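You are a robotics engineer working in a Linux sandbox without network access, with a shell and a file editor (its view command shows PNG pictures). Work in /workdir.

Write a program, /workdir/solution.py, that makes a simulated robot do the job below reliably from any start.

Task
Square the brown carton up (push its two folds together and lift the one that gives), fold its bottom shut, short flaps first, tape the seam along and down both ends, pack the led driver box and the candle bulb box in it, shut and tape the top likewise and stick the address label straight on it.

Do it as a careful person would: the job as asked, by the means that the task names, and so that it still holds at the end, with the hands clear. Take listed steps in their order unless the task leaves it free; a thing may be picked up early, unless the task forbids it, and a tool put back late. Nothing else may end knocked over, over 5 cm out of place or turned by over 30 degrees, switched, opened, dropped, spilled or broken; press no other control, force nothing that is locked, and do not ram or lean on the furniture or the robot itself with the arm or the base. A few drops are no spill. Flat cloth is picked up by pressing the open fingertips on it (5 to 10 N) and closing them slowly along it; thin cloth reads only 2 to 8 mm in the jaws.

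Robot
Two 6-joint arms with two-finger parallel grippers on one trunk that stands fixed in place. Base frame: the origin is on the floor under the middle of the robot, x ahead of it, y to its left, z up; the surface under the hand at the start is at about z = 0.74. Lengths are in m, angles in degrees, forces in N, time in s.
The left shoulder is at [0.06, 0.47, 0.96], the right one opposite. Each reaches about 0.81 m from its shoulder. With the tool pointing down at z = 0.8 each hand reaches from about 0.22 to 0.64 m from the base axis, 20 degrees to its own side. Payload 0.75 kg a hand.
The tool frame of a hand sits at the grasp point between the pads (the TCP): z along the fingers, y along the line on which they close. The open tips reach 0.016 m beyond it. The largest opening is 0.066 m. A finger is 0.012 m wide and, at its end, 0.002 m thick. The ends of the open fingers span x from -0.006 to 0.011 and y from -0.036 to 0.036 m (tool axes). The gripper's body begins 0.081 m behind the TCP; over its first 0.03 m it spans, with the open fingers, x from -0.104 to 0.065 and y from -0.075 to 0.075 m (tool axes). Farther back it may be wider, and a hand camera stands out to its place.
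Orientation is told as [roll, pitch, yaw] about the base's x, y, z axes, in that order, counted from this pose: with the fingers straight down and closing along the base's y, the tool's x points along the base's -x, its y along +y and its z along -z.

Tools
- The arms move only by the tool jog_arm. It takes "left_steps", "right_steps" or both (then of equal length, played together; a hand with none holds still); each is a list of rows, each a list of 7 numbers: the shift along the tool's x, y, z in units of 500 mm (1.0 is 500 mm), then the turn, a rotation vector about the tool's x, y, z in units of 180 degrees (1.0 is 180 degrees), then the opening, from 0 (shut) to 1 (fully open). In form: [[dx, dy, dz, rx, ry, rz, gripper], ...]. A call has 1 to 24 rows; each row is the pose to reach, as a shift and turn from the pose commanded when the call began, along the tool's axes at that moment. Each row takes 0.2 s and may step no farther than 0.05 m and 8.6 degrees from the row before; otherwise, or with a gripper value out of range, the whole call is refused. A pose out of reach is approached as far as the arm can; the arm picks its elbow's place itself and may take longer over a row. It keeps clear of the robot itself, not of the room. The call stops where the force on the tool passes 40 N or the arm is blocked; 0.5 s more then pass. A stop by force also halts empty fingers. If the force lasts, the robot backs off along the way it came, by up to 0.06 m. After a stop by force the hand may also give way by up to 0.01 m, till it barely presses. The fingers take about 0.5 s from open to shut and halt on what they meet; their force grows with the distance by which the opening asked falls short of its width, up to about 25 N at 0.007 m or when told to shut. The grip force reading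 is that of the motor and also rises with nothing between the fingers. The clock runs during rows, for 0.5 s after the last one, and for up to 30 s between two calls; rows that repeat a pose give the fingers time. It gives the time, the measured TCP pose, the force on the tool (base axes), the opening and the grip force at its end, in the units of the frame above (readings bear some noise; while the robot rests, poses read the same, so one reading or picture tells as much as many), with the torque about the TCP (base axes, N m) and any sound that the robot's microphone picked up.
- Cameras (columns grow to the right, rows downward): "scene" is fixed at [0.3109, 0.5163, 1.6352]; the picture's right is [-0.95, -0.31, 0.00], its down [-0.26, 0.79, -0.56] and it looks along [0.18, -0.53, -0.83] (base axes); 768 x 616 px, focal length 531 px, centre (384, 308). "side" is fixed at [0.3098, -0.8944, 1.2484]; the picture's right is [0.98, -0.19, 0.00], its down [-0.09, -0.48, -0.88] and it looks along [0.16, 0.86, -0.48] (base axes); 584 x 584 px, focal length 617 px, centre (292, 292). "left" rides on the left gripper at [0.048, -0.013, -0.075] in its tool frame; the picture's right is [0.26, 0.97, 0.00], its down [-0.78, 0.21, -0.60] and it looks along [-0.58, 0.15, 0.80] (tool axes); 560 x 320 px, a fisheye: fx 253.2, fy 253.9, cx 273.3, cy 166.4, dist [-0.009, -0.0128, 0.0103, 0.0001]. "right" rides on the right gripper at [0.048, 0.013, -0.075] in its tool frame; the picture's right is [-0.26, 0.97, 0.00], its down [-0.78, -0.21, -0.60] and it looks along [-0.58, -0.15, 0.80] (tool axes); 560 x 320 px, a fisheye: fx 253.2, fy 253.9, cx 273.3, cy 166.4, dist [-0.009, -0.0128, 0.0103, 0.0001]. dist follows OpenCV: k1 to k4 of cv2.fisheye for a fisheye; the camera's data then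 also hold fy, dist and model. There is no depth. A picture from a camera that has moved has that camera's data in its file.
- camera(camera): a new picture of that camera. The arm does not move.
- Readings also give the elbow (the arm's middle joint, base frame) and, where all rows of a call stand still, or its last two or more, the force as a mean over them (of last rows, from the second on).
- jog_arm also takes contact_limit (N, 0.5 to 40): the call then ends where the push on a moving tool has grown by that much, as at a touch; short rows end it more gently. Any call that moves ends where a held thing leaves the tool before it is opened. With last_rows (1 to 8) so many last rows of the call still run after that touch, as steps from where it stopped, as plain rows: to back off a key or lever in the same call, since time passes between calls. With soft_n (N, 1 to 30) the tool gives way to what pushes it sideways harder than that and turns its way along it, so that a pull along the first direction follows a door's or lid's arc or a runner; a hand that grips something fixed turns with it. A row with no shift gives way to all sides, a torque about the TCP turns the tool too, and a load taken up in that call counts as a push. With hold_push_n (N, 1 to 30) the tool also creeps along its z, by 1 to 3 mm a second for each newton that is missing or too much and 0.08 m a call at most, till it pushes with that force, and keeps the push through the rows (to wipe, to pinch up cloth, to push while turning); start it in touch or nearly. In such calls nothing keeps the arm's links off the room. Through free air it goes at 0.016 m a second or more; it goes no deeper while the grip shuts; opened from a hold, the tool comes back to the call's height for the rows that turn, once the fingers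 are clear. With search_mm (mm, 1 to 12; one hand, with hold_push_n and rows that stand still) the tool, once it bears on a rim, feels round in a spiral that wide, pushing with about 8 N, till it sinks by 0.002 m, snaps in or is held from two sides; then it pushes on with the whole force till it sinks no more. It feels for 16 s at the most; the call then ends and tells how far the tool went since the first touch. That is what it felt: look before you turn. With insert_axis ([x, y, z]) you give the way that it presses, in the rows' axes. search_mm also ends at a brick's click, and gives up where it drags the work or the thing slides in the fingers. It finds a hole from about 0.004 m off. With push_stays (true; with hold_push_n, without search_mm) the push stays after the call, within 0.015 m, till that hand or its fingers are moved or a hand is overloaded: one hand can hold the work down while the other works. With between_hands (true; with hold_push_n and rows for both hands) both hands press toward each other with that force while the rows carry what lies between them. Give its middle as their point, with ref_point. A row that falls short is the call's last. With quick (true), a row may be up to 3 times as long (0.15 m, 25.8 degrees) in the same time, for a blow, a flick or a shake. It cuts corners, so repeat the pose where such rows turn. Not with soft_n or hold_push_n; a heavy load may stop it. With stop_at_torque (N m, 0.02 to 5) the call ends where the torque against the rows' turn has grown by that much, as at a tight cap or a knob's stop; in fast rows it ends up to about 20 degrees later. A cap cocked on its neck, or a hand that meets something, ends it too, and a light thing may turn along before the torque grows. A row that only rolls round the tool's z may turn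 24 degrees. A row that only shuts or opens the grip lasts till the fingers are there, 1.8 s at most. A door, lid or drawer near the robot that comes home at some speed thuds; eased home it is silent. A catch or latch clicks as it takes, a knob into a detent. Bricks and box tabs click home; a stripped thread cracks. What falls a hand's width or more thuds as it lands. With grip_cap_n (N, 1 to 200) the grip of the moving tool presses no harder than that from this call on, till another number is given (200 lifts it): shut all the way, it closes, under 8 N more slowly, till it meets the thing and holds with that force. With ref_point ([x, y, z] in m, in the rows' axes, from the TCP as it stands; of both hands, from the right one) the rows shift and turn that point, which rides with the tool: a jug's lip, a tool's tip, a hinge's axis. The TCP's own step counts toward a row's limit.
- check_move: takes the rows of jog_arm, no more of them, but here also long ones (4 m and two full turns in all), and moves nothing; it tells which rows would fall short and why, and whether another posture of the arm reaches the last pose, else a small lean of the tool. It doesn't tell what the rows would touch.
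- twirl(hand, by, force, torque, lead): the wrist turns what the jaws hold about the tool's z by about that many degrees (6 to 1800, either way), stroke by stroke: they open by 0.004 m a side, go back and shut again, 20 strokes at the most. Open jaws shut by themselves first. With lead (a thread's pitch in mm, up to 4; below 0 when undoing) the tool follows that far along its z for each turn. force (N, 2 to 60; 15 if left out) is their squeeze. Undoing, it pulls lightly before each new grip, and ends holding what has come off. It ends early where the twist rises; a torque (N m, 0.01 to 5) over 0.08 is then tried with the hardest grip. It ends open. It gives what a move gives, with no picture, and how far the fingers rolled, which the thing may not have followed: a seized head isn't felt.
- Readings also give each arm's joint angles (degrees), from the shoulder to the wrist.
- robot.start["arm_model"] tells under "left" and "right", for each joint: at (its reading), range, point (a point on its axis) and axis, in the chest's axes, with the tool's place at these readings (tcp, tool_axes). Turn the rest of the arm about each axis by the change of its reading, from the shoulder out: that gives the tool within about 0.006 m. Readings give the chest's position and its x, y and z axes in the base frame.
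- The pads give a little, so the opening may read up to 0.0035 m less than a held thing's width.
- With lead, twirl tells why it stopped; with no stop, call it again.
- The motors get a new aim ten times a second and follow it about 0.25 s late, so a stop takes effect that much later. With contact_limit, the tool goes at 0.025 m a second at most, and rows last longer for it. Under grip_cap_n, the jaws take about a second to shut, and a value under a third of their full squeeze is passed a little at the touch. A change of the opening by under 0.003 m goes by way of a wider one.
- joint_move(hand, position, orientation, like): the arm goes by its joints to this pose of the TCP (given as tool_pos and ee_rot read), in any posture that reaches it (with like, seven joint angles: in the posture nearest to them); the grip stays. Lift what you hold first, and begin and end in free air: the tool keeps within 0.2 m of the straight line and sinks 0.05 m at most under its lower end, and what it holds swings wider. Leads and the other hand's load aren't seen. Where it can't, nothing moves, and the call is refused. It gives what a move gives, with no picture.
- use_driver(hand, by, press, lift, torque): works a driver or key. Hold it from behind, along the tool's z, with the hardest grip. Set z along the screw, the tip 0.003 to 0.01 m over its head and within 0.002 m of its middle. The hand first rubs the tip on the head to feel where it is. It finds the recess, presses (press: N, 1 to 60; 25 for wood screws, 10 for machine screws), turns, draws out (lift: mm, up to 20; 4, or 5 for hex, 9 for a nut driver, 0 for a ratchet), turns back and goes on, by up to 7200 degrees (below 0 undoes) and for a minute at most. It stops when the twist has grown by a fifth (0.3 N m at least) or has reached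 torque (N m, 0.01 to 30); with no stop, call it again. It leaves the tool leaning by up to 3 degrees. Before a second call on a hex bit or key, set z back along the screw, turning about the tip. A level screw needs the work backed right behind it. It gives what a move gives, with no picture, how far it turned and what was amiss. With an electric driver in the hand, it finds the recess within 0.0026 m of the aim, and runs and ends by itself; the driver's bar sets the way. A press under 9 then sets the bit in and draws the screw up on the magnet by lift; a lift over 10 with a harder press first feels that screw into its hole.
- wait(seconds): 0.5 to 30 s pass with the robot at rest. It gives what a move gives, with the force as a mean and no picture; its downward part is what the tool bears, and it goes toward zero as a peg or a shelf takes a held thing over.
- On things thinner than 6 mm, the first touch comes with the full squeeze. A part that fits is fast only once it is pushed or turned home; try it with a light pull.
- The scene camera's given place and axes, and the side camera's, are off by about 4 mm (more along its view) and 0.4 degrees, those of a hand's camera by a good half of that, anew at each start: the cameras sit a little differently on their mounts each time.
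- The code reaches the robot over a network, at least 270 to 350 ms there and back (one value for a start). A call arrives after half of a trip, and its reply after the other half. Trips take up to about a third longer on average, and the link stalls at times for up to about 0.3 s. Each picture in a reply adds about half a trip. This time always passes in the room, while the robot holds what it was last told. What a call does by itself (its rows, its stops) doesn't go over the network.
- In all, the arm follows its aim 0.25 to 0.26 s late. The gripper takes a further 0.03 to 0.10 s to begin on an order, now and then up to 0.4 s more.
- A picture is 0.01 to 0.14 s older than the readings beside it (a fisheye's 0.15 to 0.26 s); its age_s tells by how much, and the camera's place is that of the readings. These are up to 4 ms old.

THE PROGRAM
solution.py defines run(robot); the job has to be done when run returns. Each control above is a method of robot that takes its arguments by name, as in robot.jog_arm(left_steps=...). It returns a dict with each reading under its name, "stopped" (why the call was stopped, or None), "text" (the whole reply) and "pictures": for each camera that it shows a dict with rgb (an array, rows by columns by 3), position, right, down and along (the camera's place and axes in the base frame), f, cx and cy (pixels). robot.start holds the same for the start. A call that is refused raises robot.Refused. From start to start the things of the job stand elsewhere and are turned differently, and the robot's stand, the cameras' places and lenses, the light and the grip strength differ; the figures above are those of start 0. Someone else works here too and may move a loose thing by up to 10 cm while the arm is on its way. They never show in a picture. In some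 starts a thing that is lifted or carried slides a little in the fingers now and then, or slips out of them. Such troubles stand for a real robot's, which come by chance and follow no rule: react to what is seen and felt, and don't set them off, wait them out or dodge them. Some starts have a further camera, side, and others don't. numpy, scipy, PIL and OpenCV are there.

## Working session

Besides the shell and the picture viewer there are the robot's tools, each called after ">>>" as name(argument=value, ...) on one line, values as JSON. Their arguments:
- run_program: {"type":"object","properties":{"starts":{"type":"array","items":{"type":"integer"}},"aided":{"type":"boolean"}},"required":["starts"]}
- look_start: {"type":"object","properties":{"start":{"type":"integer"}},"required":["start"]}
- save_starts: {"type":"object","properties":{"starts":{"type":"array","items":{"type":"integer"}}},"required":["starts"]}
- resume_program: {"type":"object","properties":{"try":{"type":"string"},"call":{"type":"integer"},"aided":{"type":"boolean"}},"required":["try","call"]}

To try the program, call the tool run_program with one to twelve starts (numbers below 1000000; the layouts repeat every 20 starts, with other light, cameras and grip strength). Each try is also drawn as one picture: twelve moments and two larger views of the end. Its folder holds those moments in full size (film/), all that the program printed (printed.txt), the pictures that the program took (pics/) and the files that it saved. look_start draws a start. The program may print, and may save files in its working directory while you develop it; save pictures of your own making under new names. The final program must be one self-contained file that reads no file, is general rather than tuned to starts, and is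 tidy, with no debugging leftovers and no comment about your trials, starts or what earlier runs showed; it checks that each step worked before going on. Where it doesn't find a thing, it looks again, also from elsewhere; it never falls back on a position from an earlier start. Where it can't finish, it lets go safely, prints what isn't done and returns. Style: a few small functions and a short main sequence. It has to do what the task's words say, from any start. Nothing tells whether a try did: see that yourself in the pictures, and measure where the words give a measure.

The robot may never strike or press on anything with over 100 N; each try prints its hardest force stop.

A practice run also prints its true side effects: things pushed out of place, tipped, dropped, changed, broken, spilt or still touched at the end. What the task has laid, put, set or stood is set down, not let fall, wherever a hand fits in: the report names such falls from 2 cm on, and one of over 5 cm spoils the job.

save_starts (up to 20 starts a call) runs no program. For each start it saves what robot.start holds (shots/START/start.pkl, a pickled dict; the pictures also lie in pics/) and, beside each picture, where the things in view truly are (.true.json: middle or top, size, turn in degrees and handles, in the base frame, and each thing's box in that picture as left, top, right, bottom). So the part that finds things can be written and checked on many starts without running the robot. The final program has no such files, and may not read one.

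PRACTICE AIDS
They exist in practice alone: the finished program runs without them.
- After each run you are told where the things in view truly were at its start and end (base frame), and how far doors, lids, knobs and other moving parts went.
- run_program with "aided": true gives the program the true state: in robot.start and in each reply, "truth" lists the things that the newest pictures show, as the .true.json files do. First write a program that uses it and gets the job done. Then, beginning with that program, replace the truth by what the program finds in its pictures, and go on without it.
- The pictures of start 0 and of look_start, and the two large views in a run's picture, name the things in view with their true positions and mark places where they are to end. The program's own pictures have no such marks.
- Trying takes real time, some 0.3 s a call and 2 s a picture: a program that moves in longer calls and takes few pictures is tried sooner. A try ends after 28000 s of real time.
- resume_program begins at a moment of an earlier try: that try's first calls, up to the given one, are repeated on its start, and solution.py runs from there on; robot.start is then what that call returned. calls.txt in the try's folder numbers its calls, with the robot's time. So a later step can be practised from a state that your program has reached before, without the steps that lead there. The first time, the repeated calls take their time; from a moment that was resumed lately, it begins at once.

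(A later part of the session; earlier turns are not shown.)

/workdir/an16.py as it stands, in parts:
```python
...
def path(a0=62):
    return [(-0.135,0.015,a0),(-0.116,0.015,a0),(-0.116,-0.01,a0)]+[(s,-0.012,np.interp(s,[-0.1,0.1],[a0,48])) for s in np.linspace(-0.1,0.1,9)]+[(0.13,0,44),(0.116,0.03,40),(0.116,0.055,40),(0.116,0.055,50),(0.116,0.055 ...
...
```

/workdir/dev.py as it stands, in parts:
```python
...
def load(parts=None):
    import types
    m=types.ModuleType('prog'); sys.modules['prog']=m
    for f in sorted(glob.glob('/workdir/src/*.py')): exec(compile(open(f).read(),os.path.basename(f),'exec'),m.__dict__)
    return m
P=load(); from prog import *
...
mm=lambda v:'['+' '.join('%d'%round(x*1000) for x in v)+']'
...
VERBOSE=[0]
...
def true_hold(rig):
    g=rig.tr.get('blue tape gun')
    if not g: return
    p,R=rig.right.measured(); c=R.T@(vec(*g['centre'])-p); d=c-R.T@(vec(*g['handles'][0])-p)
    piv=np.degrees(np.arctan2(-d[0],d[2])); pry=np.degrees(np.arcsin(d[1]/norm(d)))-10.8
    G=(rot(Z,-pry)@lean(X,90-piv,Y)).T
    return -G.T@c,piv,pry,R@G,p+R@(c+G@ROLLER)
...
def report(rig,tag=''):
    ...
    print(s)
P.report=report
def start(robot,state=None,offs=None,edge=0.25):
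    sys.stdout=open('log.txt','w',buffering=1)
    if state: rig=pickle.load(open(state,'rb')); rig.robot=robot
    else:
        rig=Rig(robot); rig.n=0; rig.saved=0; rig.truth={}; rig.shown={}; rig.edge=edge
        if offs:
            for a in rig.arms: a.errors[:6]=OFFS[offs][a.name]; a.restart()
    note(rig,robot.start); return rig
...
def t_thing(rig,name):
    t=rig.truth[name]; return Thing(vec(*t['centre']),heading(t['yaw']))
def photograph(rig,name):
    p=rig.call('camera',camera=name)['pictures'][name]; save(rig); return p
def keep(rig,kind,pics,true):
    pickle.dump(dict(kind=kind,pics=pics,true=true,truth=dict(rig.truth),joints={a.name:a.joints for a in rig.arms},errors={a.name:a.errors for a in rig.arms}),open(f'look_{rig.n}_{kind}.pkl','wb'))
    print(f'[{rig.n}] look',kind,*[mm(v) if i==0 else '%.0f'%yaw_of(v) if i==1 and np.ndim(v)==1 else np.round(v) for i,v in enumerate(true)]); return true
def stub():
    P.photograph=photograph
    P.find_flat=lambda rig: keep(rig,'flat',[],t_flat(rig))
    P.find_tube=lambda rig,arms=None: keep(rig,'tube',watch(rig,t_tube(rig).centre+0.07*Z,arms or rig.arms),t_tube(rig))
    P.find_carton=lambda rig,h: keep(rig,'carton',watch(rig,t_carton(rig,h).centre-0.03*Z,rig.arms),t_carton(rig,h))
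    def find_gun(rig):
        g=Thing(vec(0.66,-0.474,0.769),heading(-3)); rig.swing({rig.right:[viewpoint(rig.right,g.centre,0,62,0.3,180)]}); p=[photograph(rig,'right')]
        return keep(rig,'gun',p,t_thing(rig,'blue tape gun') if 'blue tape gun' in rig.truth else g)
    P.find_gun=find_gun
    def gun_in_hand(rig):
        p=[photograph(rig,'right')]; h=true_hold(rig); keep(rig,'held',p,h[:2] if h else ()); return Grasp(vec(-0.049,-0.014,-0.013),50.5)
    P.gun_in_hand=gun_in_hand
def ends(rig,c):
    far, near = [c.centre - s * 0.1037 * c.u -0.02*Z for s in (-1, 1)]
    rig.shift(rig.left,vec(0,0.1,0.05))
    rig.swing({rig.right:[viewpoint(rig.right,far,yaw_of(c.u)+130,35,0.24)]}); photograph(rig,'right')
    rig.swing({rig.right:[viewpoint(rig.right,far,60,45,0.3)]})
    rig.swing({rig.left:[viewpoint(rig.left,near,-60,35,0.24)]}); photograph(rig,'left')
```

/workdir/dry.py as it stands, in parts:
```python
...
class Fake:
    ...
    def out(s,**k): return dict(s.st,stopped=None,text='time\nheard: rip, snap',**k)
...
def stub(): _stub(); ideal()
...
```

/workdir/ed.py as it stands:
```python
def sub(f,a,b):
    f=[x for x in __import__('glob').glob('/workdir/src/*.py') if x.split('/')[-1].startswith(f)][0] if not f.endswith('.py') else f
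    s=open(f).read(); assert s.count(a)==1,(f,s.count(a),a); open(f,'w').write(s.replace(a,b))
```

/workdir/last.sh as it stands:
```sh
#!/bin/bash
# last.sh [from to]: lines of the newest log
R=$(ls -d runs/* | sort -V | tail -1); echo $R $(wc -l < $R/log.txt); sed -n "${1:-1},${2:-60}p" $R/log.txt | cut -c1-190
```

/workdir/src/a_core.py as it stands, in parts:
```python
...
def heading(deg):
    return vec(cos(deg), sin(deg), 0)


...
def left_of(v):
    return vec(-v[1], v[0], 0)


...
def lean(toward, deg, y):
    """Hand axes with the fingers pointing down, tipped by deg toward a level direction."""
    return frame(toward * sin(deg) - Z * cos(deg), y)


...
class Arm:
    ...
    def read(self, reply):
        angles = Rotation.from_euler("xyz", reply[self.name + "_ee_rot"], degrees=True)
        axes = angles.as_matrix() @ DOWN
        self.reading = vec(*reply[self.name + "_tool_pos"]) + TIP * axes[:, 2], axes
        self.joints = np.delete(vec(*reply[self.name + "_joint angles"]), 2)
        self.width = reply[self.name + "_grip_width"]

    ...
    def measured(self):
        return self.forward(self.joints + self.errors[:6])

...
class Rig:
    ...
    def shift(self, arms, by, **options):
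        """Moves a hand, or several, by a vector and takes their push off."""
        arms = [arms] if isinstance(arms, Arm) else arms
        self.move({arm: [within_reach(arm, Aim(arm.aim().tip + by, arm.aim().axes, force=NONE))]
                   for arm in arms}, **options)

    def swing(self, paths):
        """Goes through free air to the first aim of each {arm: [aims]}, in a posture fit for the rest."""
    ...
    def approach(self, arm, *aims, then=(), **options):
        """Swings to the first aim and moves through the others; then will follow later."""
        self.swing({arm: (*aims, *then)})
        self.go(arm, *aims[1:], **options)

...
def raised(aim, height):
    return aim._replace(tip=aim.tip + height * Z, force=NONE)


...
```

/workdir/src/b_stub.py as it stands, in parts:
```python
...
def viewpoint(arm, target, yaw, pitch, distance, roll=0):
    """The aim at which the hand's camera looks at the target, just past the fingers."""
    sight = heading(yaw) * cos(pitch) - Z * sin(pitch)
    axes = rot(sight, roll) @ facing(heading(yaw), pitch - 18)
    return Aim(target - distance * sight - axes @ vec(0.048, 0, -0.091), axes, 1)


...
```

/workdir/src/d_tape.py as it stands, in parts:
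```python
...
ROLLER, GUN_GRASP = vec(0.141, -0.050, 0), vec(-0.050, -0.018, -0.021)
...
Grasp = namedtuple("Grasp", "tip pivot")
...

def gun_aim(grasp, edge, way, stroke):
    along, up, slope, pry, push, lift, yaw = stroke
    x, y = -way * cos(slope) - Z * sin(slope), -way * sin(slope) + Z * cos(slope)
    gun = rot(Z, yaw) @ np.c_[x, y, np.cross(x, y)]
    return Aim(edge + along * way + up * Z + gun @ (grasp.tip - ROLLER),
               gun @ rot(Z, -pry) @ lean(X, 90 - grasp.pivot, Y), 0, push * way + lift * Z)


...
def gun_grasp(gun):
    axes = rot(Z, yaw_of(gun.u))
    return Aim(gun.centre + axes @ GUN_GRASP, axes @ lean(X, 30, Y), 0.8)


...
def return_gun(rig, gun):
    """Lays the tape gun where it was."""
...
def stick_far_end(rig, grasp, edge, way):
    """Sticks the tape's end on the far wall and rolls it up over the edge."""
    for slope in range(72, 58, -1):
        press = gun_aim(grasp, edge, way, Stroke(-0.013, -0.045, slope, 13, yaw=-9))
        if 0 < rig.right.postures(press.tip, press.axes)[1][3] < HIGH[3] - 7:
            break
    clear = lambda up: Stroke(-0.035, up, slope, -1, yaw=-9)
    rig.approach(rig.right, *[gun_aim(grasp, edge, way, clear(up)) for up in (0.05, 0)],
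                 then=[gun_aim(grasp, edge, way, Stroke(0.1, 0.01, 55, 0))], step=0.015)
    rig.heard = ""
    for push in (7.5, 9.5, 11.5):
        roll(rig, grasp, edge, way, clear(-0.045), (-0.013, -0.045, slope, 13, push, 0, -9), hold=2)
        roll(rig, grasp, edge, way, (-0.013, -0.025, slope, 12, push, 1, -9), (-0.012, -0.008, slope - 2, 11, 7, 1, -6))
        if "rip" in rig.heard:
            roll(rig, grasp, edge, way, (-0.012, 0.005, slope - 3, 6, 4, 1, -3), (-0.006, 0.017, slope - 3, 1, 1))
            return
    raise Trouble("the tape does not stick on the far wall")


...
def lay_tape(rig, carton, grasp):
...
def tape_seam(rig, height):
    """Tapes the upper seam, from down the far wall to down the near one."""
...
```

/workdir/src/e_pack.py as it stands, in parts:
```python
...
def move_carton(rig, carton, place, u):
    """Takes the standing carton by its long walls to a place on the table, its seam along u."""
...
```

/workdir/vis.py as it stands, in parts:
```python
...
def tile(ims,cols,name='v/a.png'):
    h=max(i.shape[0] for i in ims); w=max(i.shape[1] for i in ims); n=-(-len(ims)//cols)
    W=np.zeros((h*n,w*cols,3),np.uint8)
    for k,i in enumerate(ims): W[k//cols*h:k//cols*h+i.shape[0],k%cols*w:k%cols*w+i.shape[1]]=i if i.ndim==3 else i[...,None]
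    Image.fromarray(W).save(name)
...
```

View /workdir/v/a.png

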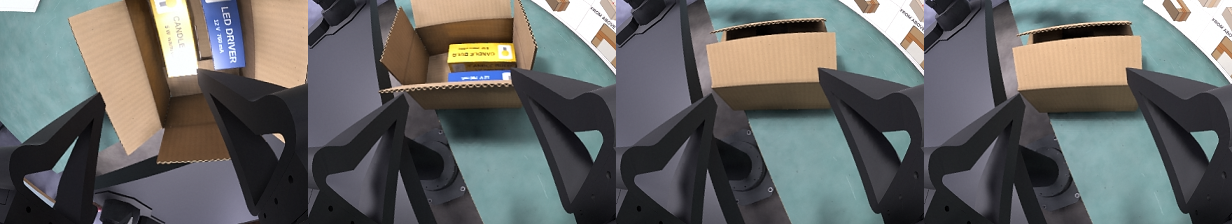

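```bash
cd /workdir && cat > src/f_label.py <<'E'


# ---------------------------------------------------------------- labelling

def pinch(toward, pitch):
    """Hand axes with one finger above the other, pitched below a level direction."""
    return lean(toward, 90 - pitch, Z * LABEL_SIDE)
LABEL_SIDE = 1


def take_label(rig):
    """Peels the label off the feeder by the edge that stands out."""
    arm, label = rig.right, find_label(rig)
    toward = left_of(label.u)
    grasp = Aim(label.centre - 0.024 * toward, pinch(toward, 22), 0.45)
    back = grasp._replace(tip=grasp.tip - 0.04 * toward)
    rig.approach(arm, raised(back, 0.1), back)
    rig.go(arm, grasp, step=0.01, hold=1)
    rig.go(arm, Aim(grip=0), hold=3)
    for back, up, pitch in ((0, 0.01, 30), (-0.004, 0.025, 35), (-0.01, 0.045, 35), (-0.01, 0.07, 30), (0.03, 0.12, 20)):
        rig.go(arm, Aim(grasp.tip - back * toward + up * Z, pinch(toward, pitch)), step=0.008)
        peek(rig)
E
python3 - <<'E'
from ed import sub
sub('dev.py','''    P.gun_in_hand=gun_in_hand
''','''    P.gun_in_hand=gun_in_hand
    def find_label(rig):
        l=t_thing(rig,'address label'); rig.swing({rig.right:[viewpoint(rig.right,l.centre,60,55,0.28,180)]})
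        return keep(rig,'label',[photograph(rig,'right'),photograph(rig,'scene')],t_thing(rig,'address label'))
    P.find_label=find_label
    def peek(rig,cam='left'):
        photograph(rig,cam); l=rig.tr.get('address label'); print('   label',{k:v for k,v in (l or {}).items() if k not in('name','box','size')})
    P.peek=peek
''')
E
cat > exp.py <<'E'
def main(robot):
    stub(); rig=start(robot,'/workdir/runs/073_start10/state_234.pkl'); VERBOSE[0]=0
    tape_seam(rig,UPRIGHT)
    c=P.find_carton(rig,UPRIGHT)
    move_carton(rig,c,vec(0.38,0.19,TABLE),heading(-8))
    l=t_thing(rig,'address label')
    rig.swing({rig.left:[viewpoint(rig.left,l.centre+vec(-0.03,0,0.02),-75,20,0.36)]})
    VERBOSE[0]=1
    take_label(rig)
E
python3 dry.py v; grep -h -A12 '"address label"' shots/10/pics/000_scene.true.json | tr -d ' \n' | cut -c1-600
```

```text
  swing carton l[35, -11, 137, 84, 34, 73] r[35, -11, 137, 84, 34, 73]
  swing hold_seam l[68, 12, 102, -26, 37, -137]
DRY: platform left [166 110 846] hold_seam
  swing take_gun r[0, 26, 71, 0, 73, 0]
  swing take_gun r[-1, 19, 102, -2, 29, 4]
  swing stick_far_end r[53, 12, 83, 155, -34, 3]
  swing return_gun r[-2, -6, 109, -1, 47, 2]
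  swing carton l[35, -11, 137, 84, 34, 73] r[35, -11, 137, 84, 34, 73]
  swing move_carton l[23, 39, 81, 70, 90, -103] r[47, 3, 145, 149, 44, -145]
  swing <module> l[38, 54, 70, 126, 47, 42]
  swing take_label r[4, 27, 68, 14, 76, -58]
  swing take_label r[25, 17, 125, -147, 33, -112] ok 811 rows
{"time_s":0.0,"things":[{"name":"browncarton","centre":[0.378,0.083,0.742],"size":[0.2,0.101,0.004],"yaw":9.0,"tilt":0,"foot_top_z":[0.74,0.743],"box":[306,421,429,483]},{"name":"leddriverbox","centre":[0.314,-0.302,0.76],"size":[0.135,0.05,0.04],"yaw":55.0,"tilt":0,"foot_top_z":[0.74,0.78],"box":[422,264,465,310]},{"name":"browncartoninside","top":[0.385,0.039,0.813],"size":[0.188,0.128],"yaw":9.0},{"name":"candlebulbbox","centre":[0.453,-0.313,0.76],"size":[0.135,0.05,0.04],"yaw":69.0,"tilt":0,"foot_top_z":[0.74,0.78],"box":[351,234,421,294]},{"name":"addresslabel","centre":[0.622,-0.304,0.8
```

>>> resume_program(try="073_start10", call=234, aided=true)

```text
start 10: the program ran to its end; ended at 770 s after 76 calls; force stops 1, the hardest at 40 N; side effects: order label feed is still touched; order label is still touched; picture: runs/074_start10/film.png
truly, at the start (base frame, m): brown carton middle [0.378, 0.083, 0.742], turned 9.0 degrees; led driver box middle [0.314, -0.302, 0.76], turned 55.0 degrees; brown carton inside top [0.385, 0.039, 0.813], turned 9.0 degrees; candle bulb box middle [0.453, -0.313, 0.76], turned 69.0 degrees; address label middle [0.622, -0.304, 0.815], turned -84.0 degrees; brown carton left bottom flap middle [0.362, -0.003, 0.748], turned to 0.0 degrees (shut 90.0, open 0.0); brown carton left wall middle [0.348, 0.078, 0.748], turned to 2.0 degrees (shut 90.0, open 0.0); brown carton front bottom flap middle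 [0.392, -0.002, 0.742], turned to 0.0 degrees (shut 90.0, open 0.0); brown carton left top flap middle [0.335, 0.16, 0.748], turned to 0.0 degrees (shut 90.0, open 0.0); brown carton front top flap middle [0.364, 0.168, 0.742], turned to 0.0 degrees (shut 90.0, open 0.0); label feeder middle [0.648, -0.301, 0.777], turned -84.0 degrees; brown carton back wall middle [0.516, 0.106, 0.751], turned to 178.0 degrees (shut 90.0, open 0.0); brown carton back bottom flap middle [0.53, 0.021, 0.751], turned to 0.0 degrees (shut 90.0, open 0.0); brown carton back top flap middle [0.502, 0.191, 0.751], turned to 0.0 degrees (shut 90.0, open 0.0); brown carton right bottom flap middle [0.559, 0.03, 0.744], turned to -0.0 degrees (shut 90.0, open 0.0); brown carton right top flap middle [0.532, 0.192, 0.744], turned to -0.0 degrees (shut 90.0, open 0.0)
truly, at the end (base frame, m): brown carton middle [0.375, 0.117, 0.792], turned 172.0 degrees; led driver box middle [0.407, 0.142, 0.767], turned 174.0 degrees; candle bulb box middle [0.413, 0.213, 0.767], turned 171.0 degrees; address label middle [0.622, -0.305, 0.821], turned -84.0 degrees; label feeder middle [0.647, -0.302, 0.777], turned -84.0 degrees; blue tape gun middle [0.668, -0.473, 0.769], turned -3.0 degrees; carton leaflet middle [0.757, 0.012, 0.873], turned -84.0 degrees; brown carton left top flap middle [0.448, 0.178, 0.839], turned to 89.9 degrees (shut 90.0, open 0.0); brown carton left wall middle [0.483, 0.174, 0.792], turned to 87.2 degrees (shut 90.0, open 0.0); brown carton front top flap middle [0.38, 0.153, 0.843], turned to 89.8 degrees (shut 90.0, open 0.0); brown carton front bottom flap middle [0.38, 0.153, 0.742], turned to 90.0 degrees (shut 90.0, open 0.0); red banana plug middle [0.561, -0.611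, 0.746], turned 0.0 degrees; brown carton back top flap middle [0.384, 0.225, 0.843], turned to 90.3 degrees (shut 90.0, open 0.0); red banana plug middle [0.519, -0.611, 0.746], turned 0.0 degrees; brown carton right top flap middle [0.317, 0.2, 0.838], turned to 92.2 degrees (shut 90.0, open 0.0); brown carton back bottom flap middle [0.384, 0.225, 0.742], turned to 90.0 degrees (shut 90.0, open 0.0)
truly, parts that move: brown carton left bottom flap turns from 90 (shut) to 0 (open) degrees: 0 at the start, 0 to 102.8 on the way, 89.9 at the end; brown carton left wall turns from 90 (shut) to 0 (open) degrees: 2 at the start, 2 to 87.2 on the way, 87.2 at the end; brown carton front bottom flap turns from 90 (shut) to 0 (open) degrees: 0 at the start, 0 to 90.5 on the way, 90 at the end; brown carton left top flap turns from 90 (shut) to 0 (open) degrees: 0 at the start, 0 to 109.3 on the way, 89.9 at the end; brown carton front top flap turns from 90 (shut) to 0 (open) degrees: 0 at the start, -71.5 to 90.4 on the way, 89.8 at the end; brown carton back wall turns from 90 (shut) to 0 (open) degrees: 178 at the start, 92.8 to 178 on the way, 92.8 at the end; brown carton back bottom flap turns from 90 (shut) to 0 (open) degrees: 0 at the start, 0 to 90.7 on the way, 90 at the end; brown carton back top flap turns from 90 (shut) to 0 (open) degrees: 0 at the start, -71 to 90.4 on the way, 90.3 at the end
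```

```bash
cd /workdir && ./last.sh 1 90 | grep -v -E "swing|let_go|pick_box" | sed 's/bb9. //; s/fb9. //; s/lw87//'; python3 - <<'E'
import glob,cv2,numpy as np
R=sorted(glob.glob('runs/*'))[-1]; F=sorted(glob.glob(R+'/pics/*left.png'))
I=[cv2.imread(f)[0:220,120:440] for f in F[-6:]]
cv2.imwrite('v/a.png',np.vstack([np.hstack(I[:3]),np.hstack(I[3:])]))
E
```

```text
runs/074_start10 50
[239] look carton [351 27 844] -26 -3.0 [92. 88.] [53. 46.]
[246] look gun [660 -469 769] -3
[253] look held [-44 -21 -15] 50.0
  >> 257 heard: rip
[257] (-0.013, -0.045, 68) R[434 6 988] e[2 -2 -4] w25.0 c[322 -39 792] y154 t90 bt90 ft90 lt90  rb90 rt92 piv40 pry10.3 al72 roller[-12 -37 -48] tip[-48 -17 -12]
[258] (-0.012, -0.008, 66) R[422 13 1025] e[-2 3 -2] w25.7 piv40 pry10.8 al68 roller[-9 -36 -9] tip[-49 -18 -12]
[259] (-0.006, 0.017, 65) R[408 14 1045] e[-4 3 -7] w22.6 piv41 pry3.7 al64 roller[-5 -28 11] tip[-50 -14 -15]
  >> 260 heard: snap, rip
[260] (0.09, 0.011, 58) R[304 66 1035] e[-2 2 -3] w24.6 piv42 pry10.5 al55 roller[80 -28 10] tip[-53 -18 -16]
  >> 265 heard: snap, rip
[265] (-0.01, 0.011, 44) R[169 132 1014] e[-4 1 -2] w24.6 piv41 pry11.3 al42 roller[-16 -28 10] tip[-54 -17 -17]
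[266] (0.026, 0.002, 30) R[106 162 978] e[0 -1 2] w21.8 piv43 pry0.1 al32 roller[28 -20 -5] tip[-55 -13 -19]
[267] (0.026, -0.021, 24) R[95 168 939] e[-1 0 2] w21.8 piv43 pry-0.5 al27 roller[28 -19 -30] tip[-56 -14 -19]
[268] (0.011, -0.021, 24) R[107 162 933] e[-2 0 -5] w21.8 piv44 pry-2.0 al27 roller[13 -15 -36] tip[-57 -14 -19]
[269] (0.011, -0.022, 24) R[120 159 938] e[11 -3 2] w24.2 piv50 pry-9.7 al32 roller[14 10 -49] tip[-59 -11 -21]
  >> 270 heard: snap, rip, snap, rip
[270] (0.011, -0.051, 24) R[112 160 917] e[3 -2 9] w25.7 piv54 pry-12.9 al29 roller[14 20 -62] tip[-59 -10 -22]
  >> 271 heard: rip, snap
[271] (0.011, -0.043, 44) R[151 139 959] e[0 -1 -5] w25.7 piv54 pry-13.5 al46 roller[17 23 -60] tip[-59 -10 -22]
[272] (-0.1, 0.08, 60) R[297 70 1107] e[2 0 -5] w23.8 piv52 pry-9.0 al57 roller[-111 13 71] tip[-59 -12 -21]
[286] look carton [351 27 844] -26 -3.0 [92. 90.] [90. 90.]
[298] look label [622 -304 815] -84
[301] take_label R[559 -309 818] e[1 2 3]
[302] take_label R[600 -306 817] e[2 0 2]
[303] take_label L[528 -66 908] e[1 -2 1] R[598 -307 811] e[0 -1 -4] w7.0
[304] take_label R[596 -308 811] e[-2 -1 -14] w8.2
   label {'centre': [0.622, -0.304, 0.819], 'yaw': -84.0, 'tilt': 1, 'foot_top_z': [0.815, 0.824]}
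[306] take_label L[528 -66 907] e[0 -2 0] R[595 -308 811] e[-7 -2 -29] w9.0 c[375 117 792] y172 t90 bt90 ft90 lt90  rt92
   label {'centre': [0.622, -0.304, 0.821], 'yaw': -84.0, 'tilt': 1, 'foot_top_z': [0.815, 0.827]}
[308] take_label R[595 -309 811] e[-13 -3 -49] w9.4
   label {'centre': [0.622, -0.304, 0.821], 'yaw': -84.0, 'tilt': 1, 'foot_top_z': [0.815, 0.828]}
  STOPPED 310 jog_arm stopped in row 3 (right hand): the force on the tool passed its limit at 40 N (the readings are from after the stop); the commande
[310] take_label R[594 -308 811] e[0 0 0] w9.0
Traceback (most recent call last):
  File "solution.py", line 5, in run
    exec(open('/workdir/exp.py').read(),globals()); main(robot)
                                                    ~~~~^^^^^^^
  File "<string>", line 9, in main
  File "f_label.py", line 21, in take_label
  File "a_core.py", line 295, in go
  File "a_core.py", line 292, in move
  File "/workdir/dev.py", line 30, in g
    try: return f(rig,*a,**k)
                ~^^^^^^^^^^^^
  File "a_core.py", line 279, in play
  File "a_core.py", line 267, in send
prog.Trouble: stopped in row 3 (right hand): the force on the tool passed its limit at 40 N (the readings are from after the stop); the commanded pose is now the measured one
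Traceback (most recent call last):
  File "<stdin>", line 4, in <module>
ValueError: all the input array dimensions except for the concatenation axis must match exactly, but along dimension 1, the array at index 0 has size 960 and the array at index 1 has size 640
```

View /workdir/v/a.png

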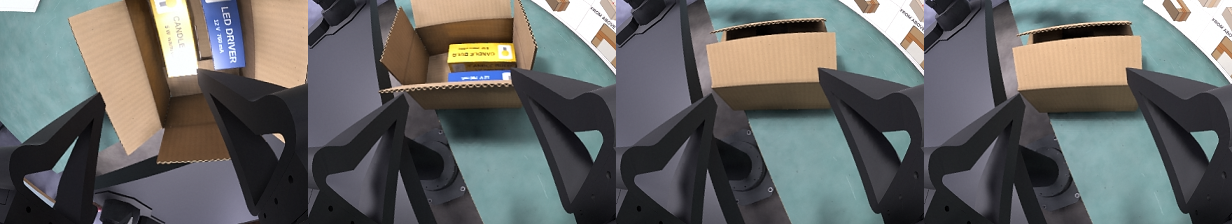

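```bash
cd /workdir && python3 - <<'E'
import glob,cv2,numpy as np
R=sorted(glob.glob('runs/*'))[-1]; F=sorted(glob.glob(R+'/pics/*left.png')); G=sorted(glob.glob(R+'/pics/*right.png')); print([f[-13:] for f in F+G])
z=lambda f,a,b,c,d,s:cv2.resize(cv2.imread(f)[b:d,a:c],None,fx=s,fy=s,interpolation=cv2.INTER_CUBIC)
cv2.imwrite('v/a.png',np.vstack([np.hstack([z(F[-3],180,20,380,160,2.5),z(G[-1],160,10,410,185,2)]),np.hstack([z(F[-4],160,0,410,175,2),z(G[-2],160,0,410,175,2)])]))
E
```

```text
['/292_left.png', '/342_left.png', '/362_left.png', '/364_left.png', '/366_left.png', '293_right.png', '300_right.png', '308_right.png', '343_right.png', '354_right.png']
```

View /workdir/v/a.png

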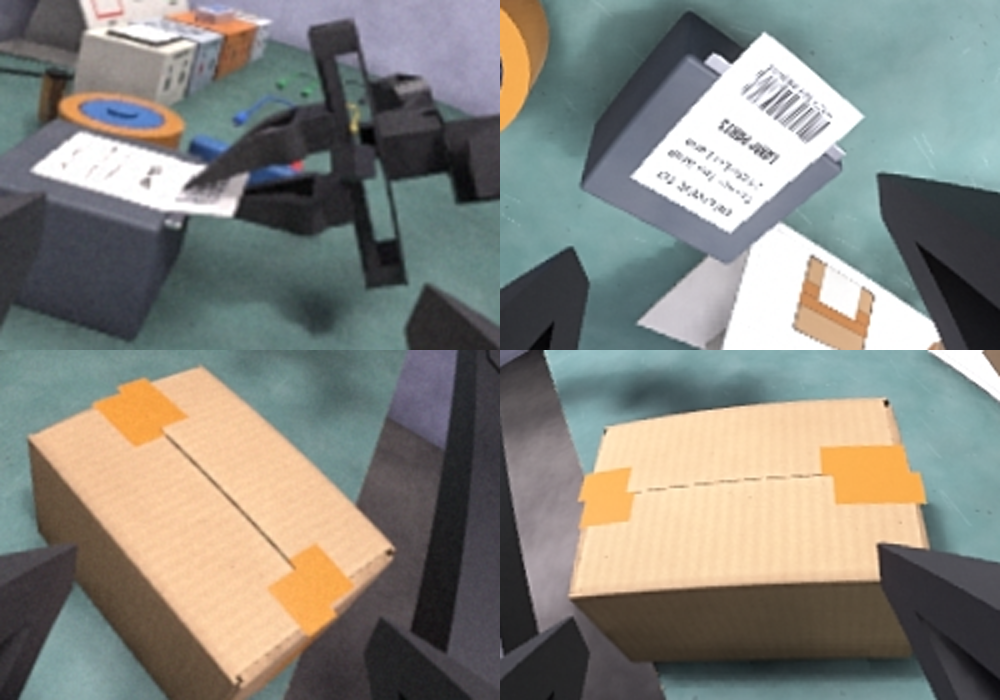

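```bash
cd /workdir && python3 - <<'E'
from dev import *
for run,ns in (('074',range(247,258)),('059',range(104,111)),('057',range(104,112)),('066',range(107,111))):
  for n in ns:
    f=f'runs/{run}_start10/state_{n}.pkl'
    if not os.path.exists(f): continue
    r=pickle.load(open(f,'rb')); h=true_hold(r)
    if h: print(run,n,mm(r.right.measured()[0]),'e',mm(r.right.measured()[0]-r.right.aim().tip),'w%.1f'%(r.right.width*1e3),'tip',mm(h[0]),'piv %.0f pry %.1f'%h[1:3],r.tr['blue tape gun']['centre'],r.tr['blue tape gun'].get('tilt'),r.last['right_gripper_force'])
E
```

```text
074 247 [578 -484 878] e [-1 -1 -2] w52.6 tip [-81 -19 109] piv 60 pry 0.3 [0.66, -0.469, 0.769] 0 0.0
074 248 [577 -483 799] e [-2 -1 -1] w52.6 tip [-82 -19 30] piv 60 pry 0.0 [0.66, -0.469, 0.769] 0 0.2
074 249 [612 -486 751] e [3 -1 3] w52.6 tip [-47 -19 -18] piv 60 pry 0.0 [0.66, -0.469, 0.769] 0 0.1
074 250 [613 -486 751] e [4 -1 3] w21.8 tip [-47 -20 -18] piv 60 pry 0.1 [0.661, -0.468, 0.769] 0 23.2
074 251 [588 -487 907] e [-1 -2 -1] w21.8 tip [-44 -22 -16] piv 50 pry -0.4 [0.636, -0.468, 0.914] 10 22.8
074 252 [489 -486 1004] e [0 -2 -4] w21.8 tip [-44 -21 -15] piv 50 pry 0.1 [0.536, -0.467, 1.011] 10 23.0
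074 253 [489 -486 1004] e [0 -2 -4] w21.8 tip [-44 -21 -15] piv 50 pry 0.0 [0.536, -0.467, 1.01] 10 23.0
074 255 [449 0 1087] e [-2 2 0] w21.8 tip [-46 -14 -12] piv 50 pry -0.5 [0.467, -0.027, 1.049] 91 23.1
074 256 [449 0 1035] e [-3 2 -2] w21.8 tip [-46 -14 -12] piv 50 pry -0.4 [0.467, -0.027, 0.997] 90 23.0
074 257 [434 6 988] e [2 -2 -4] w25.0 tip [-48 -17 -12] piv 40 pry 10.3 [0.458, -0.015, 0.946] 96 22.8
059 104 [583 -488 870] e [-1 0 -1] w53.0 tip [-76 -18 101] piv 61 pry -0.0 [0.66, -0.474, 0.769] 0 0.0
059 105 [583 -488 790] e [-1 0 -1] w53.0 tip [-76 -18 21] piv 60 pry 0.1 [0.66, -0.474, 0.769] 0 0.3
059 106 [611 -490 751] e [2 -1 3] w53.0 tip [-48 -19 -18] piv 60 pry 0.2 [0.66, -0.474, 0.769] 0 0.0
059 107 [612 -490 752] e [3 -1 4] w21.8 tip [-48 -20 -17] piv 60 pry -0.5 [0.661, -0.473, 0.769] 0 22.9
059 108 [587 -490 901] e [-2 -1 -7] w21.8 tip [-46 -20 -16] piv 50 pry -0.1 [0.636, -0.472, 0.908] 11 22.7
059 109 [488 -490 1002] e [-1 0 -6] w21.8 tip [-45 -21 -14] piv 50 pry -0.3 [0.536, -0.471, 1.006] 11 23.0
059 110 [488 -490 1002] e [-1 0 -6] w21.8 tip [-45 -21 -13] piv 50 pry -0.4 [0.536, -0.471, 1.006] 11 23.0
066 108 [590 -490 906] e [1 -1 -2] w21.8 tip [-45 -21 -15] piv 50 pry 0.5 [0.638, -0.471, 0.913] 10 16.9
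066 109 [489 -490 1005] e [0 -1 -3] w21.8 tip [-45 -21 -15] piv 50 pry -0.0 [0.537, -0.471, 1.011] 10 17.1
066 110 [582 -252 1190] e [6 -61 -48] w21.8 tip [-44 -21 -11] piv 49 pry -0.6 [0.618, -0.263, 1.223] 64 17.2
```

```bash
cd /workdir && python3 - <<'E'
from dev import *
from vis import Cam,tile
ims=[]
for f in ['runs/074_start10/look_253_held.pkl','runs/074_start10/look_246_gun.pkl']:
    d=pickle.load(open(f,'rb')); ims.append(d['pics'][0]['rgb']); print(d['truth']['blue tape gun'])
tile([cv2.resize(i,None,fx=1.5,fy=1.5,interpolation=cv2.INTER_CUBIC) for i in ims],1)
E
```

```text
{'name': 'blue tape gun', 'centre': [0.536, -0.467, 1.01], 'size': [0.307, 0.125, 0.058], 'yaw': -3.0, 'tilt': 10, 'foot_top_z': [0.954, 1.067], 'handles': [[0.443, -0.48, 1.027]]}
{'name': 'blue tape gun', 'centre': [0.66, -0.469, 0.769], 'size': [0.307, 0.125, 0.058], 'yaw': -3.0, 'tilt': 0, 'foot_top_z': [0.74, 0.798], 'handles': [[0.566, -0.482, 0.769]]}
```

View /workdir/v/a.png

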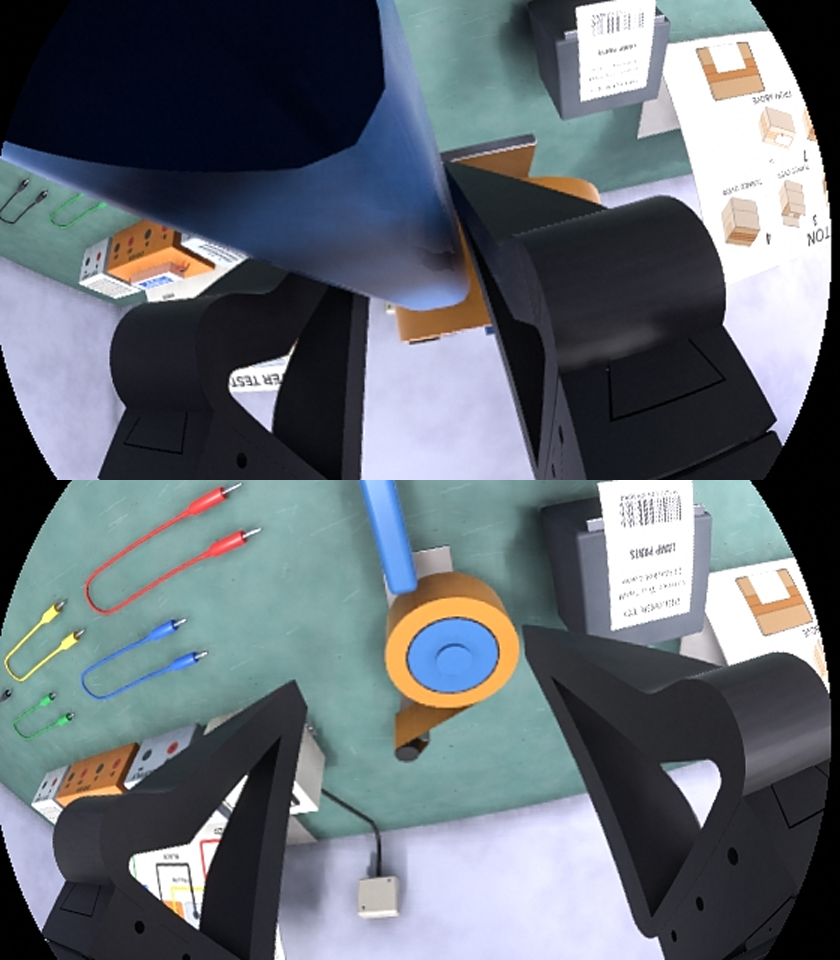

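```bash
cd /workdir && python3 - <<'E'
from ed import sub
sub('f','label.centre - 0.024 * toward','label.centre - 0.044 * toward')
sub('dev.py','P.report=report\n','''def held_report(rig,tag=''):
    if HELD[0] and 'rgb' in (p:=photograph(rig,'right')) and true_hold(rig):
        pickle.dump(dict(pic=p,hold=true_hold(rig),reading=rig.right.reading,width=rig.right.width),open(f'held_{rig.n}.pkl','wb'))
    report(rig,tag)
HELD=[0]
P.report=held_report
''')
s=open('src/d_tape.py').read().replace('yaw=-9','yaw=YAW').replace('0, -9), hold','0, YAW), hold').replace('1, -9), (','1, YAW), (').replace('7, 1, -6))','7, 1, YAW * 0.6))').replace('4, 1, -3), (','4, 1, YAW * 0.3), (')
open('src/d_tape.py','w').write(s.replace('def gun_aim','YAW = -5\ndef gun_aim'))
E
grep -n YAW src/d_tape.py | cut -c1-160
cat > exp.py <<'E'
def main(robot):
    stub(); rig=start(robot,'/workdir/runs/074_start10/state_250.pkl'); VERBOSE[0]=0; HELD[0]=1
    c=pickle.load(open('/workdir/runs/074_start10/look_239_carton.pkl','rb'))['true']
    arm=rig.right; gun=Thing(vec(0.66,-0.469,0.769),heading(-3)); grasp=gun_grasp(gun)
    axes = lean(X, 40, Y)
    arm.contact, arm.load = axes.T @ (ROLLER - GUN_GRASP), (axes.T @ (0.02 * X - GUN_GRASP), 3.0)
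    held_report(rig)
    rig.go(arm, Aim(grasp.tip + 0.07 * Z), Aim(grasp.tip + vec(-0.02, 0, 0.16)), step=0.015)
    rig.shift(arm, vec(-0.1, 0, 0.1)); held_report(rig)
    lay_tape(rig,c,Grasp(vec(-0.049,-0.014,-0.013),47))
    return_gun(rig,gun)
    rig.shift(rig.left, 0.08 * Z + 0.05 * left_of(c.u))
    c=P.find_carton(rig,UPRIGHT)
    move_carton(rig,c,vec(0.38,0.19,TABLE),heading(-8))
    l=t_thing(rig,'address label')
    rig.swing({rig.left:[viewpoint(rig.left,l.centre+vec(-0.03,0,0.02),-75,20,0.33)]})
    VERBOSE[0]=1
    take_label(rig)
E
python3 dry.py
```

```text
16:YAW = -5
93:        press = gun_aim(grasp, edge, way, Stroke(-0.013, -0.045, slope, 13, yaw=YAW))
96:    clear = lambda up: Stroke(-0.035, up, slope, -1, yaw=YAW)
101:        roll(rig, grasp, edge, way, clear(-0.045), (-0.013, -0.045, slope, 13, push, 0, YAW), hold=2)
102:        roll(rig, grasp, edge, way, (-0.013, -0.025, slope, 12, push, 1, YAW), (-0.012, -0.008, slope - 2, 11, 7, 1, YAW * 0.6))
104:            roll(rig, grasp, edge, way, (-0.012, 0.005, slope - 3, 6, 4, 1, YAW * 0.3), (-0.006, 0.017, slope - 3, 1, 1))
 ok 658 rows
```

>>> resume_program(try="074_start10", call=250, aided=true)

```text
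start 10: the program ran to its end; ended at 791 s after 86 calls; force stops 0; side effects: order label is still touched; picture: runs/075_start10/film.png
truly, at the start (base frame, m): brown carton middle [0.378, 0.083, 0.742], turned 9.0 degrees; led driver box middle [0.314, -0.302, 0.76], turned 55.0 degrees; brown carton inside top [0.385, 0.039, 0.813], turned 9.0 degrees; candle bulb box middle [0.453, -0.313, 0.76], turned 69.0 degrees; address label middle [0.622, -0.304, 0.815], turned -84.0 degrees; brown carton left bottom flap middle [0.362, -0.003, 0.748], turned to 0.0 degrees (shut 90.0, open 0.0); brown carton left wall middle [0.348, 0.078, 0.748], turned to 2.0 degrees (shut 90.0, open 0.0); brown carton front bottom flap middle [0.392, -0.002, 0.742], turned to 0.0 degrees (shut 90.0, open 0.0); brown carton left top flap middle [0.335, 0.16, 0.748], turned to 0.0 degrees (shut 90.0, open 0.0); brown carton front top flap middle [0.364, 0.168, 0.742], turned to 0.0 degrees (shut 90.0, open 0.0); label feeder middle [0.648, -0.301, 0.777], turned -84.0 degrees; brown carton back wall middle [0.516, 0.106, 0.751], turned to 178.0 degrees (shut 90.0, open 0.0); brown carton back bottom flap middle [0.53, 0.021, 0.751], turned to 0.0 degrees (shut 90.0, open 0.0); brown carton back top flap middle [0.502, 0.191, 0.751], turned to 0.0 degrees (shut 90.0, open 0.0); brown carton right bottom flap middle [0.559, 0.03, 0.744], turned to -0.0 degrees (shut 90.0, open 0.0); brown carton right top flap middle [0.532, 0.192, 0.744], turned to -0.0 degrees (shut 90.0, open 0.0)
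truly, at the end (base frame, m): brown carton middle [0.376, 0.118, 0.792], turned 172.0 degrees; address label middle [0.581, -0.309, 0.912], turned -84.0 degrees; label feeder middle [0.648, -0.302, 0.777], turned -84.0 degrees; carton leaflet middle [0.757, 0.012, 0.873], turned -84.0 degrees; blue tape gun middle [0.658, -0.465, 0.769], turned 0.0 degrees; brown carton left top flap middle [0.448, 0.179, 0.839], turned to 89.9 degrees (shut 90.0, open 0.0); brown carton left wall middle [0.484, 0.175, 0.792], turned to 87.2 degrees (shut 90.0, open 0.0); brown carton front top flap middle [0.381, 0.153, 0.843], turned to 90.2 degrees (shut 90.0, open 0.0); brown carton back top flap middle [0.385, 0.225, 0.843], turned to 90.3 degrees (shut 90.0, open 0.0); brown carton right top flap middle [0.318, 0.2, 0.838], turned to 92.2 degrees (shut 90.0, open 0.0); red banana plug middle [0.561, -0.611, 0.746], turned 0.0 degrees; brown carton back wall middle [0.39, 0.261, 0.792], turned to 92.8 degrees (shut 90.0, open 0.0); brown carton right wall middle [0.282, 0.204, 0.792], turned to 87.2 degrees (shut 90.0, open 0.0)
truly, parts that move: brown carton left bottom flap turns from 90 (shut) to 0 (open) degrees: 0 at the start, 0 to 0 on the way, 0 at the end; brown carton left wall turns from 90 (shut) to 0 (open) degrees: 2 at the start, 2 to 87.2 on the way, 87.2 at the end; brown carton front bottom flap turns from 90 (shut) to 0 (open) degrees: 0 at the start, 0 to 90.2 on the way, 90.2 at the end; brown carton left top flap turns from 90 (shut) to 0 (open) degrees: 0 at the start, 0 to 90.2 on the way, 89.9 at the end; brown carton front top flap turns from 90 (shut) to 0 (open) degrees: 0 at the start, 0 to 90.4 on the way, 90.2 at the end; brown carton back wall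 turns from 90 (shut) to 0 (open) degrees: 178 at the start, 92.8 to 178 on the way, 92.8 at the end; brown carton back bottom flap turns from 90 (shut) to 0 (open) degrees: 0 at the start, 0 to 90.1 on the way, 90.1 at the end; brown carton back top flap turns from 90 (shut) to 0 (open) degrees: 0 at the start, 0 to 90.4 on the way, 90.3 at the end
```

```bash
cd /workdir && ./last.sh 1 90 | grep -v -E "swing|let_go|pick_box" | sed 's/c\[.*rt9.//'; python3 - <<'E'
import glob,cv2,numpy as np
R=sorted(glob.glob('runs/*'))[-1]; F=sorted(glob.glob(R+'/pics/*left.png'))
I=[cv2.resize(cv2.imread(f)[0:200,140:420],None,fx=1.3,fy=1.3) for f in F[-6:]]
cv2.imwrite('v/a.png',np.vstack([np.hstack(I[:3]),np.hstack(I[3:])]))
E
```

```text
runs/075_start10 42
[251]  R[613 -486 751] e[4 -1 3] w21.8  piv60 pry0.1 al11 roller[-747 201 -146] tip[-47 -20 -18]
[254]  R[489 -486 1004] e[0 -2 -4] w21.8  piv50 pry-0.1 al90 roller[-638 266 69] tip[-44 -21 -15]
  >> 258 heard: rip
[259] (-0.013, -0.045, 65) R[431 7 992] e[10 -4 2] w24.6 piv43 pry9.3 al69 roller[-13 -19 -45] tip[-49 -16 -12]
  >> 260 heard: rip
[261] (-0.012, -0.008, 63) R[414 16 1023] e[1 2 -2] w25.7 piv42 pry11.7 al64 roller[-12 -19 -9] tip[-48 -17 -12]
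[263] (-0.006, 0.017, 62) R[399 20 1044] e[-4 4 -5] w22.6 piv42 pry4.1 al60 roller[-7 -18 12] tip[-51 -13 -15]
  >> 264 heard: rip
[265] (0.09, 0.011, 58) R[304 66 1036] e[-2 2 -2] w24.2 piv43 pry9.1 al57 roller[87 -13 9] tip[-51 -17 -14]
  >> 270 heard: rip, rip
[271] (-0.01, 0.011, 44) R[169 132 1014] e[-4 2 -2] w24.6 piv43 pry9.8 al43 roller[-11 -14 10] tip[-51 -16 -15]
[273] (0.026, 0.002, 30) R[106 162 980] e[-1 -1 3] w22.6 piv44 pry5.1 al27 roller[21 -4 10] tip[-52 -12 -17]
[275] (0.026, -0.021, 24) R[95 169 940] e[-1 0 2] w22.6 piv44 pry4.3 al22 roller[22 -7 -14] tip[-52 -13 -17]
  >> 276 heard: rip
[277] (0.011, -0.021, 24) R[102 163 932] e[-7 1 -6] w22.6 piv44 pry4.7 al21 roller[11 -5 -17] tip[-52 -13 -17]
[279] (0.011, -0.022, 24) R[99 162 937] e[-10 0 1] w22.6 piv45 pry3.5 al20 roller[13 -1 -13] tip[-53 -13 -17]
  >> 280 heard: rip
[281] (0.011, -0.051, 24) R[94 161 907] e[-15 -1 -1] w22.6 piv45 pry3.6 al18 roller[12 2 -35] tip[-52 -13 -17]
[283] (0.011, -0.043, 44) R[136 143 961] e[-16 2 -3] w22.6  piv45 pry3.7 al39 roller[13 2 -38] tip[-53 -13 -18]
[285] (0.011, -0.043, 48) R[145 138 969] e[-17 2 -2] w22.6 piv45 pry3.6 al43 roller[12 1 -38] tip[-53 -13 -17]
[287] (0.011, -0.043, 52) R[155 133 977] e[-18 3 -2] w22.6 piv45 pry3.8 al47 roller[12 1 -38] tip[-54 -13 -18]
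[289] (0.011, -0.043, 56) R[164 128 984] e[-20 3 -1] w22.6 piv44 pry3.9 al51 roller[14 -2 -38] tip[-53 -13 -18]
[291] (0.011, -0.043, 60) R[174 124 991] e[-22 4 1] w22.6 piv45 pry3.4 al55 roller[18 1 -39] tip[-54 -12 -18]
[293] (0.011, -0.043, 64) R[184 119 993] e[-23 5 0] w22.6 piv46 pry3.6 al59 roller[19 2 -41] tip[-54 -13 -17]
[295] (-0.1, 0.08, 60) R[295 70 1108] e[0 0 -4] w22.6 piv45 pry3.5 al54 roller[-116 0 81] tip[-52 -12 -17]
[309] look carton [352 27 844] -26 -3.0 [92. 90.] [90. 90.]
[321] look label [622 -304 815] -84
[324] take_label L[533 -93 898] e[-2 -2 1] R[538 -309 818] e[0 4 3]
[325] take_label R[579 -308 819] e[1 1 4]
[326] take_label R[580 -308 821] e[2 1 6]
[327] take_label R[580 -308 826] e[2 0 1]
   label {'centre': [0.623, -0.304, 0.825], 'yaw': -84.0, 'tilt': 1, 'foot_top_z': [0.815, 0.835]}
[329] take_label R[585 -309 842] e[3 0 2]
   label {'centre': [0.626, -0.304, 0.833], 'yaw': -84.0, 'tilt': 18, 'foot_top_z': [0.815, 0.851]}
[331] take_label L[533 -92 897] e[-2 -2 0] R[590 -308 860] e[1 0 0]
   label {'centre': [0.627, -0.304, 0.843], 'yaw': -84.0, 'tilt': 29, 'foot_top_z': [0.815, 0.87]}
[333] take_label L[533 -93 898] e[-1 -2 1] R[587 -308 884] e[-1 0 -1]
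   label {'centre': [0.618, -0.304, 0.857], 'yaw': -84.0, 'tilt': 43, 'foot_top_z': [0.82, 0.894]}
[335] take_label R[547 -313 934] e[-2 -1 -1]
   label {'centre': [0.581, -0.308, 0.912], 'yaw': -84.0, 'tilt': 35, 'foot_top_z': [0.882, 0.941]}
```

View /workdir/v/a.png

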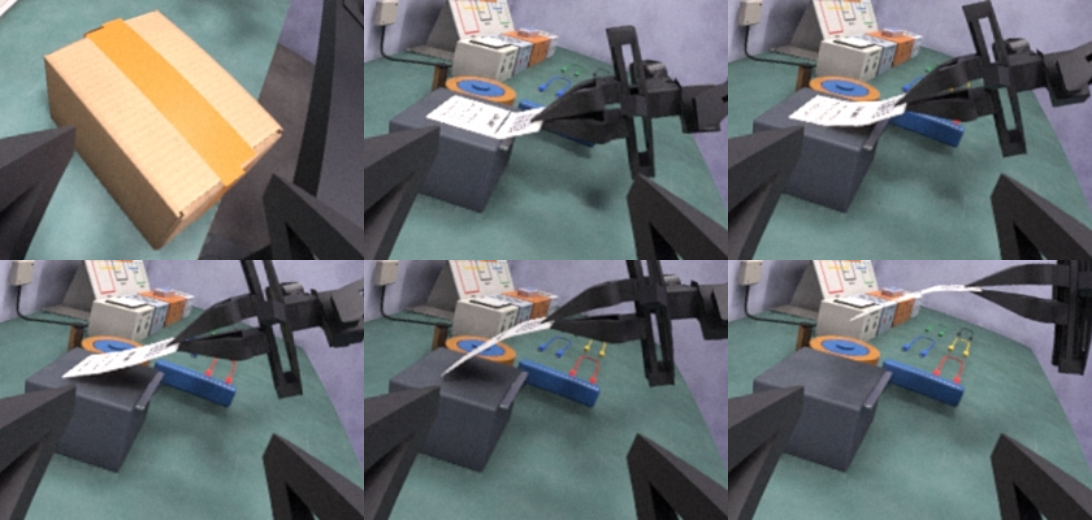

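```bash
cd /workdir && python3 - <<'E'
from dev import *
from vis import Cam,tile
ims=[]
for n in (251,254,259,263,265,271,277,289,295):
    d=pickle.load(open(f'runs/075_start10/held_{n}.pkl','rb')); im=d['pic']['rgb'][60:290,190:450].copy()
    im=cv2.resize(im,None,fx=1.3,fy=1.3,interpolation=cv2.INTER_CUBIC); cv2.putText(im,'%d piv%.0f pry%.0f'%(n,*d['hold'][1:3]),(5,290),0,0.55,(255,255,0),2); ims.append(im)
tile(ims,3)
E
```

```text
(no output)
```

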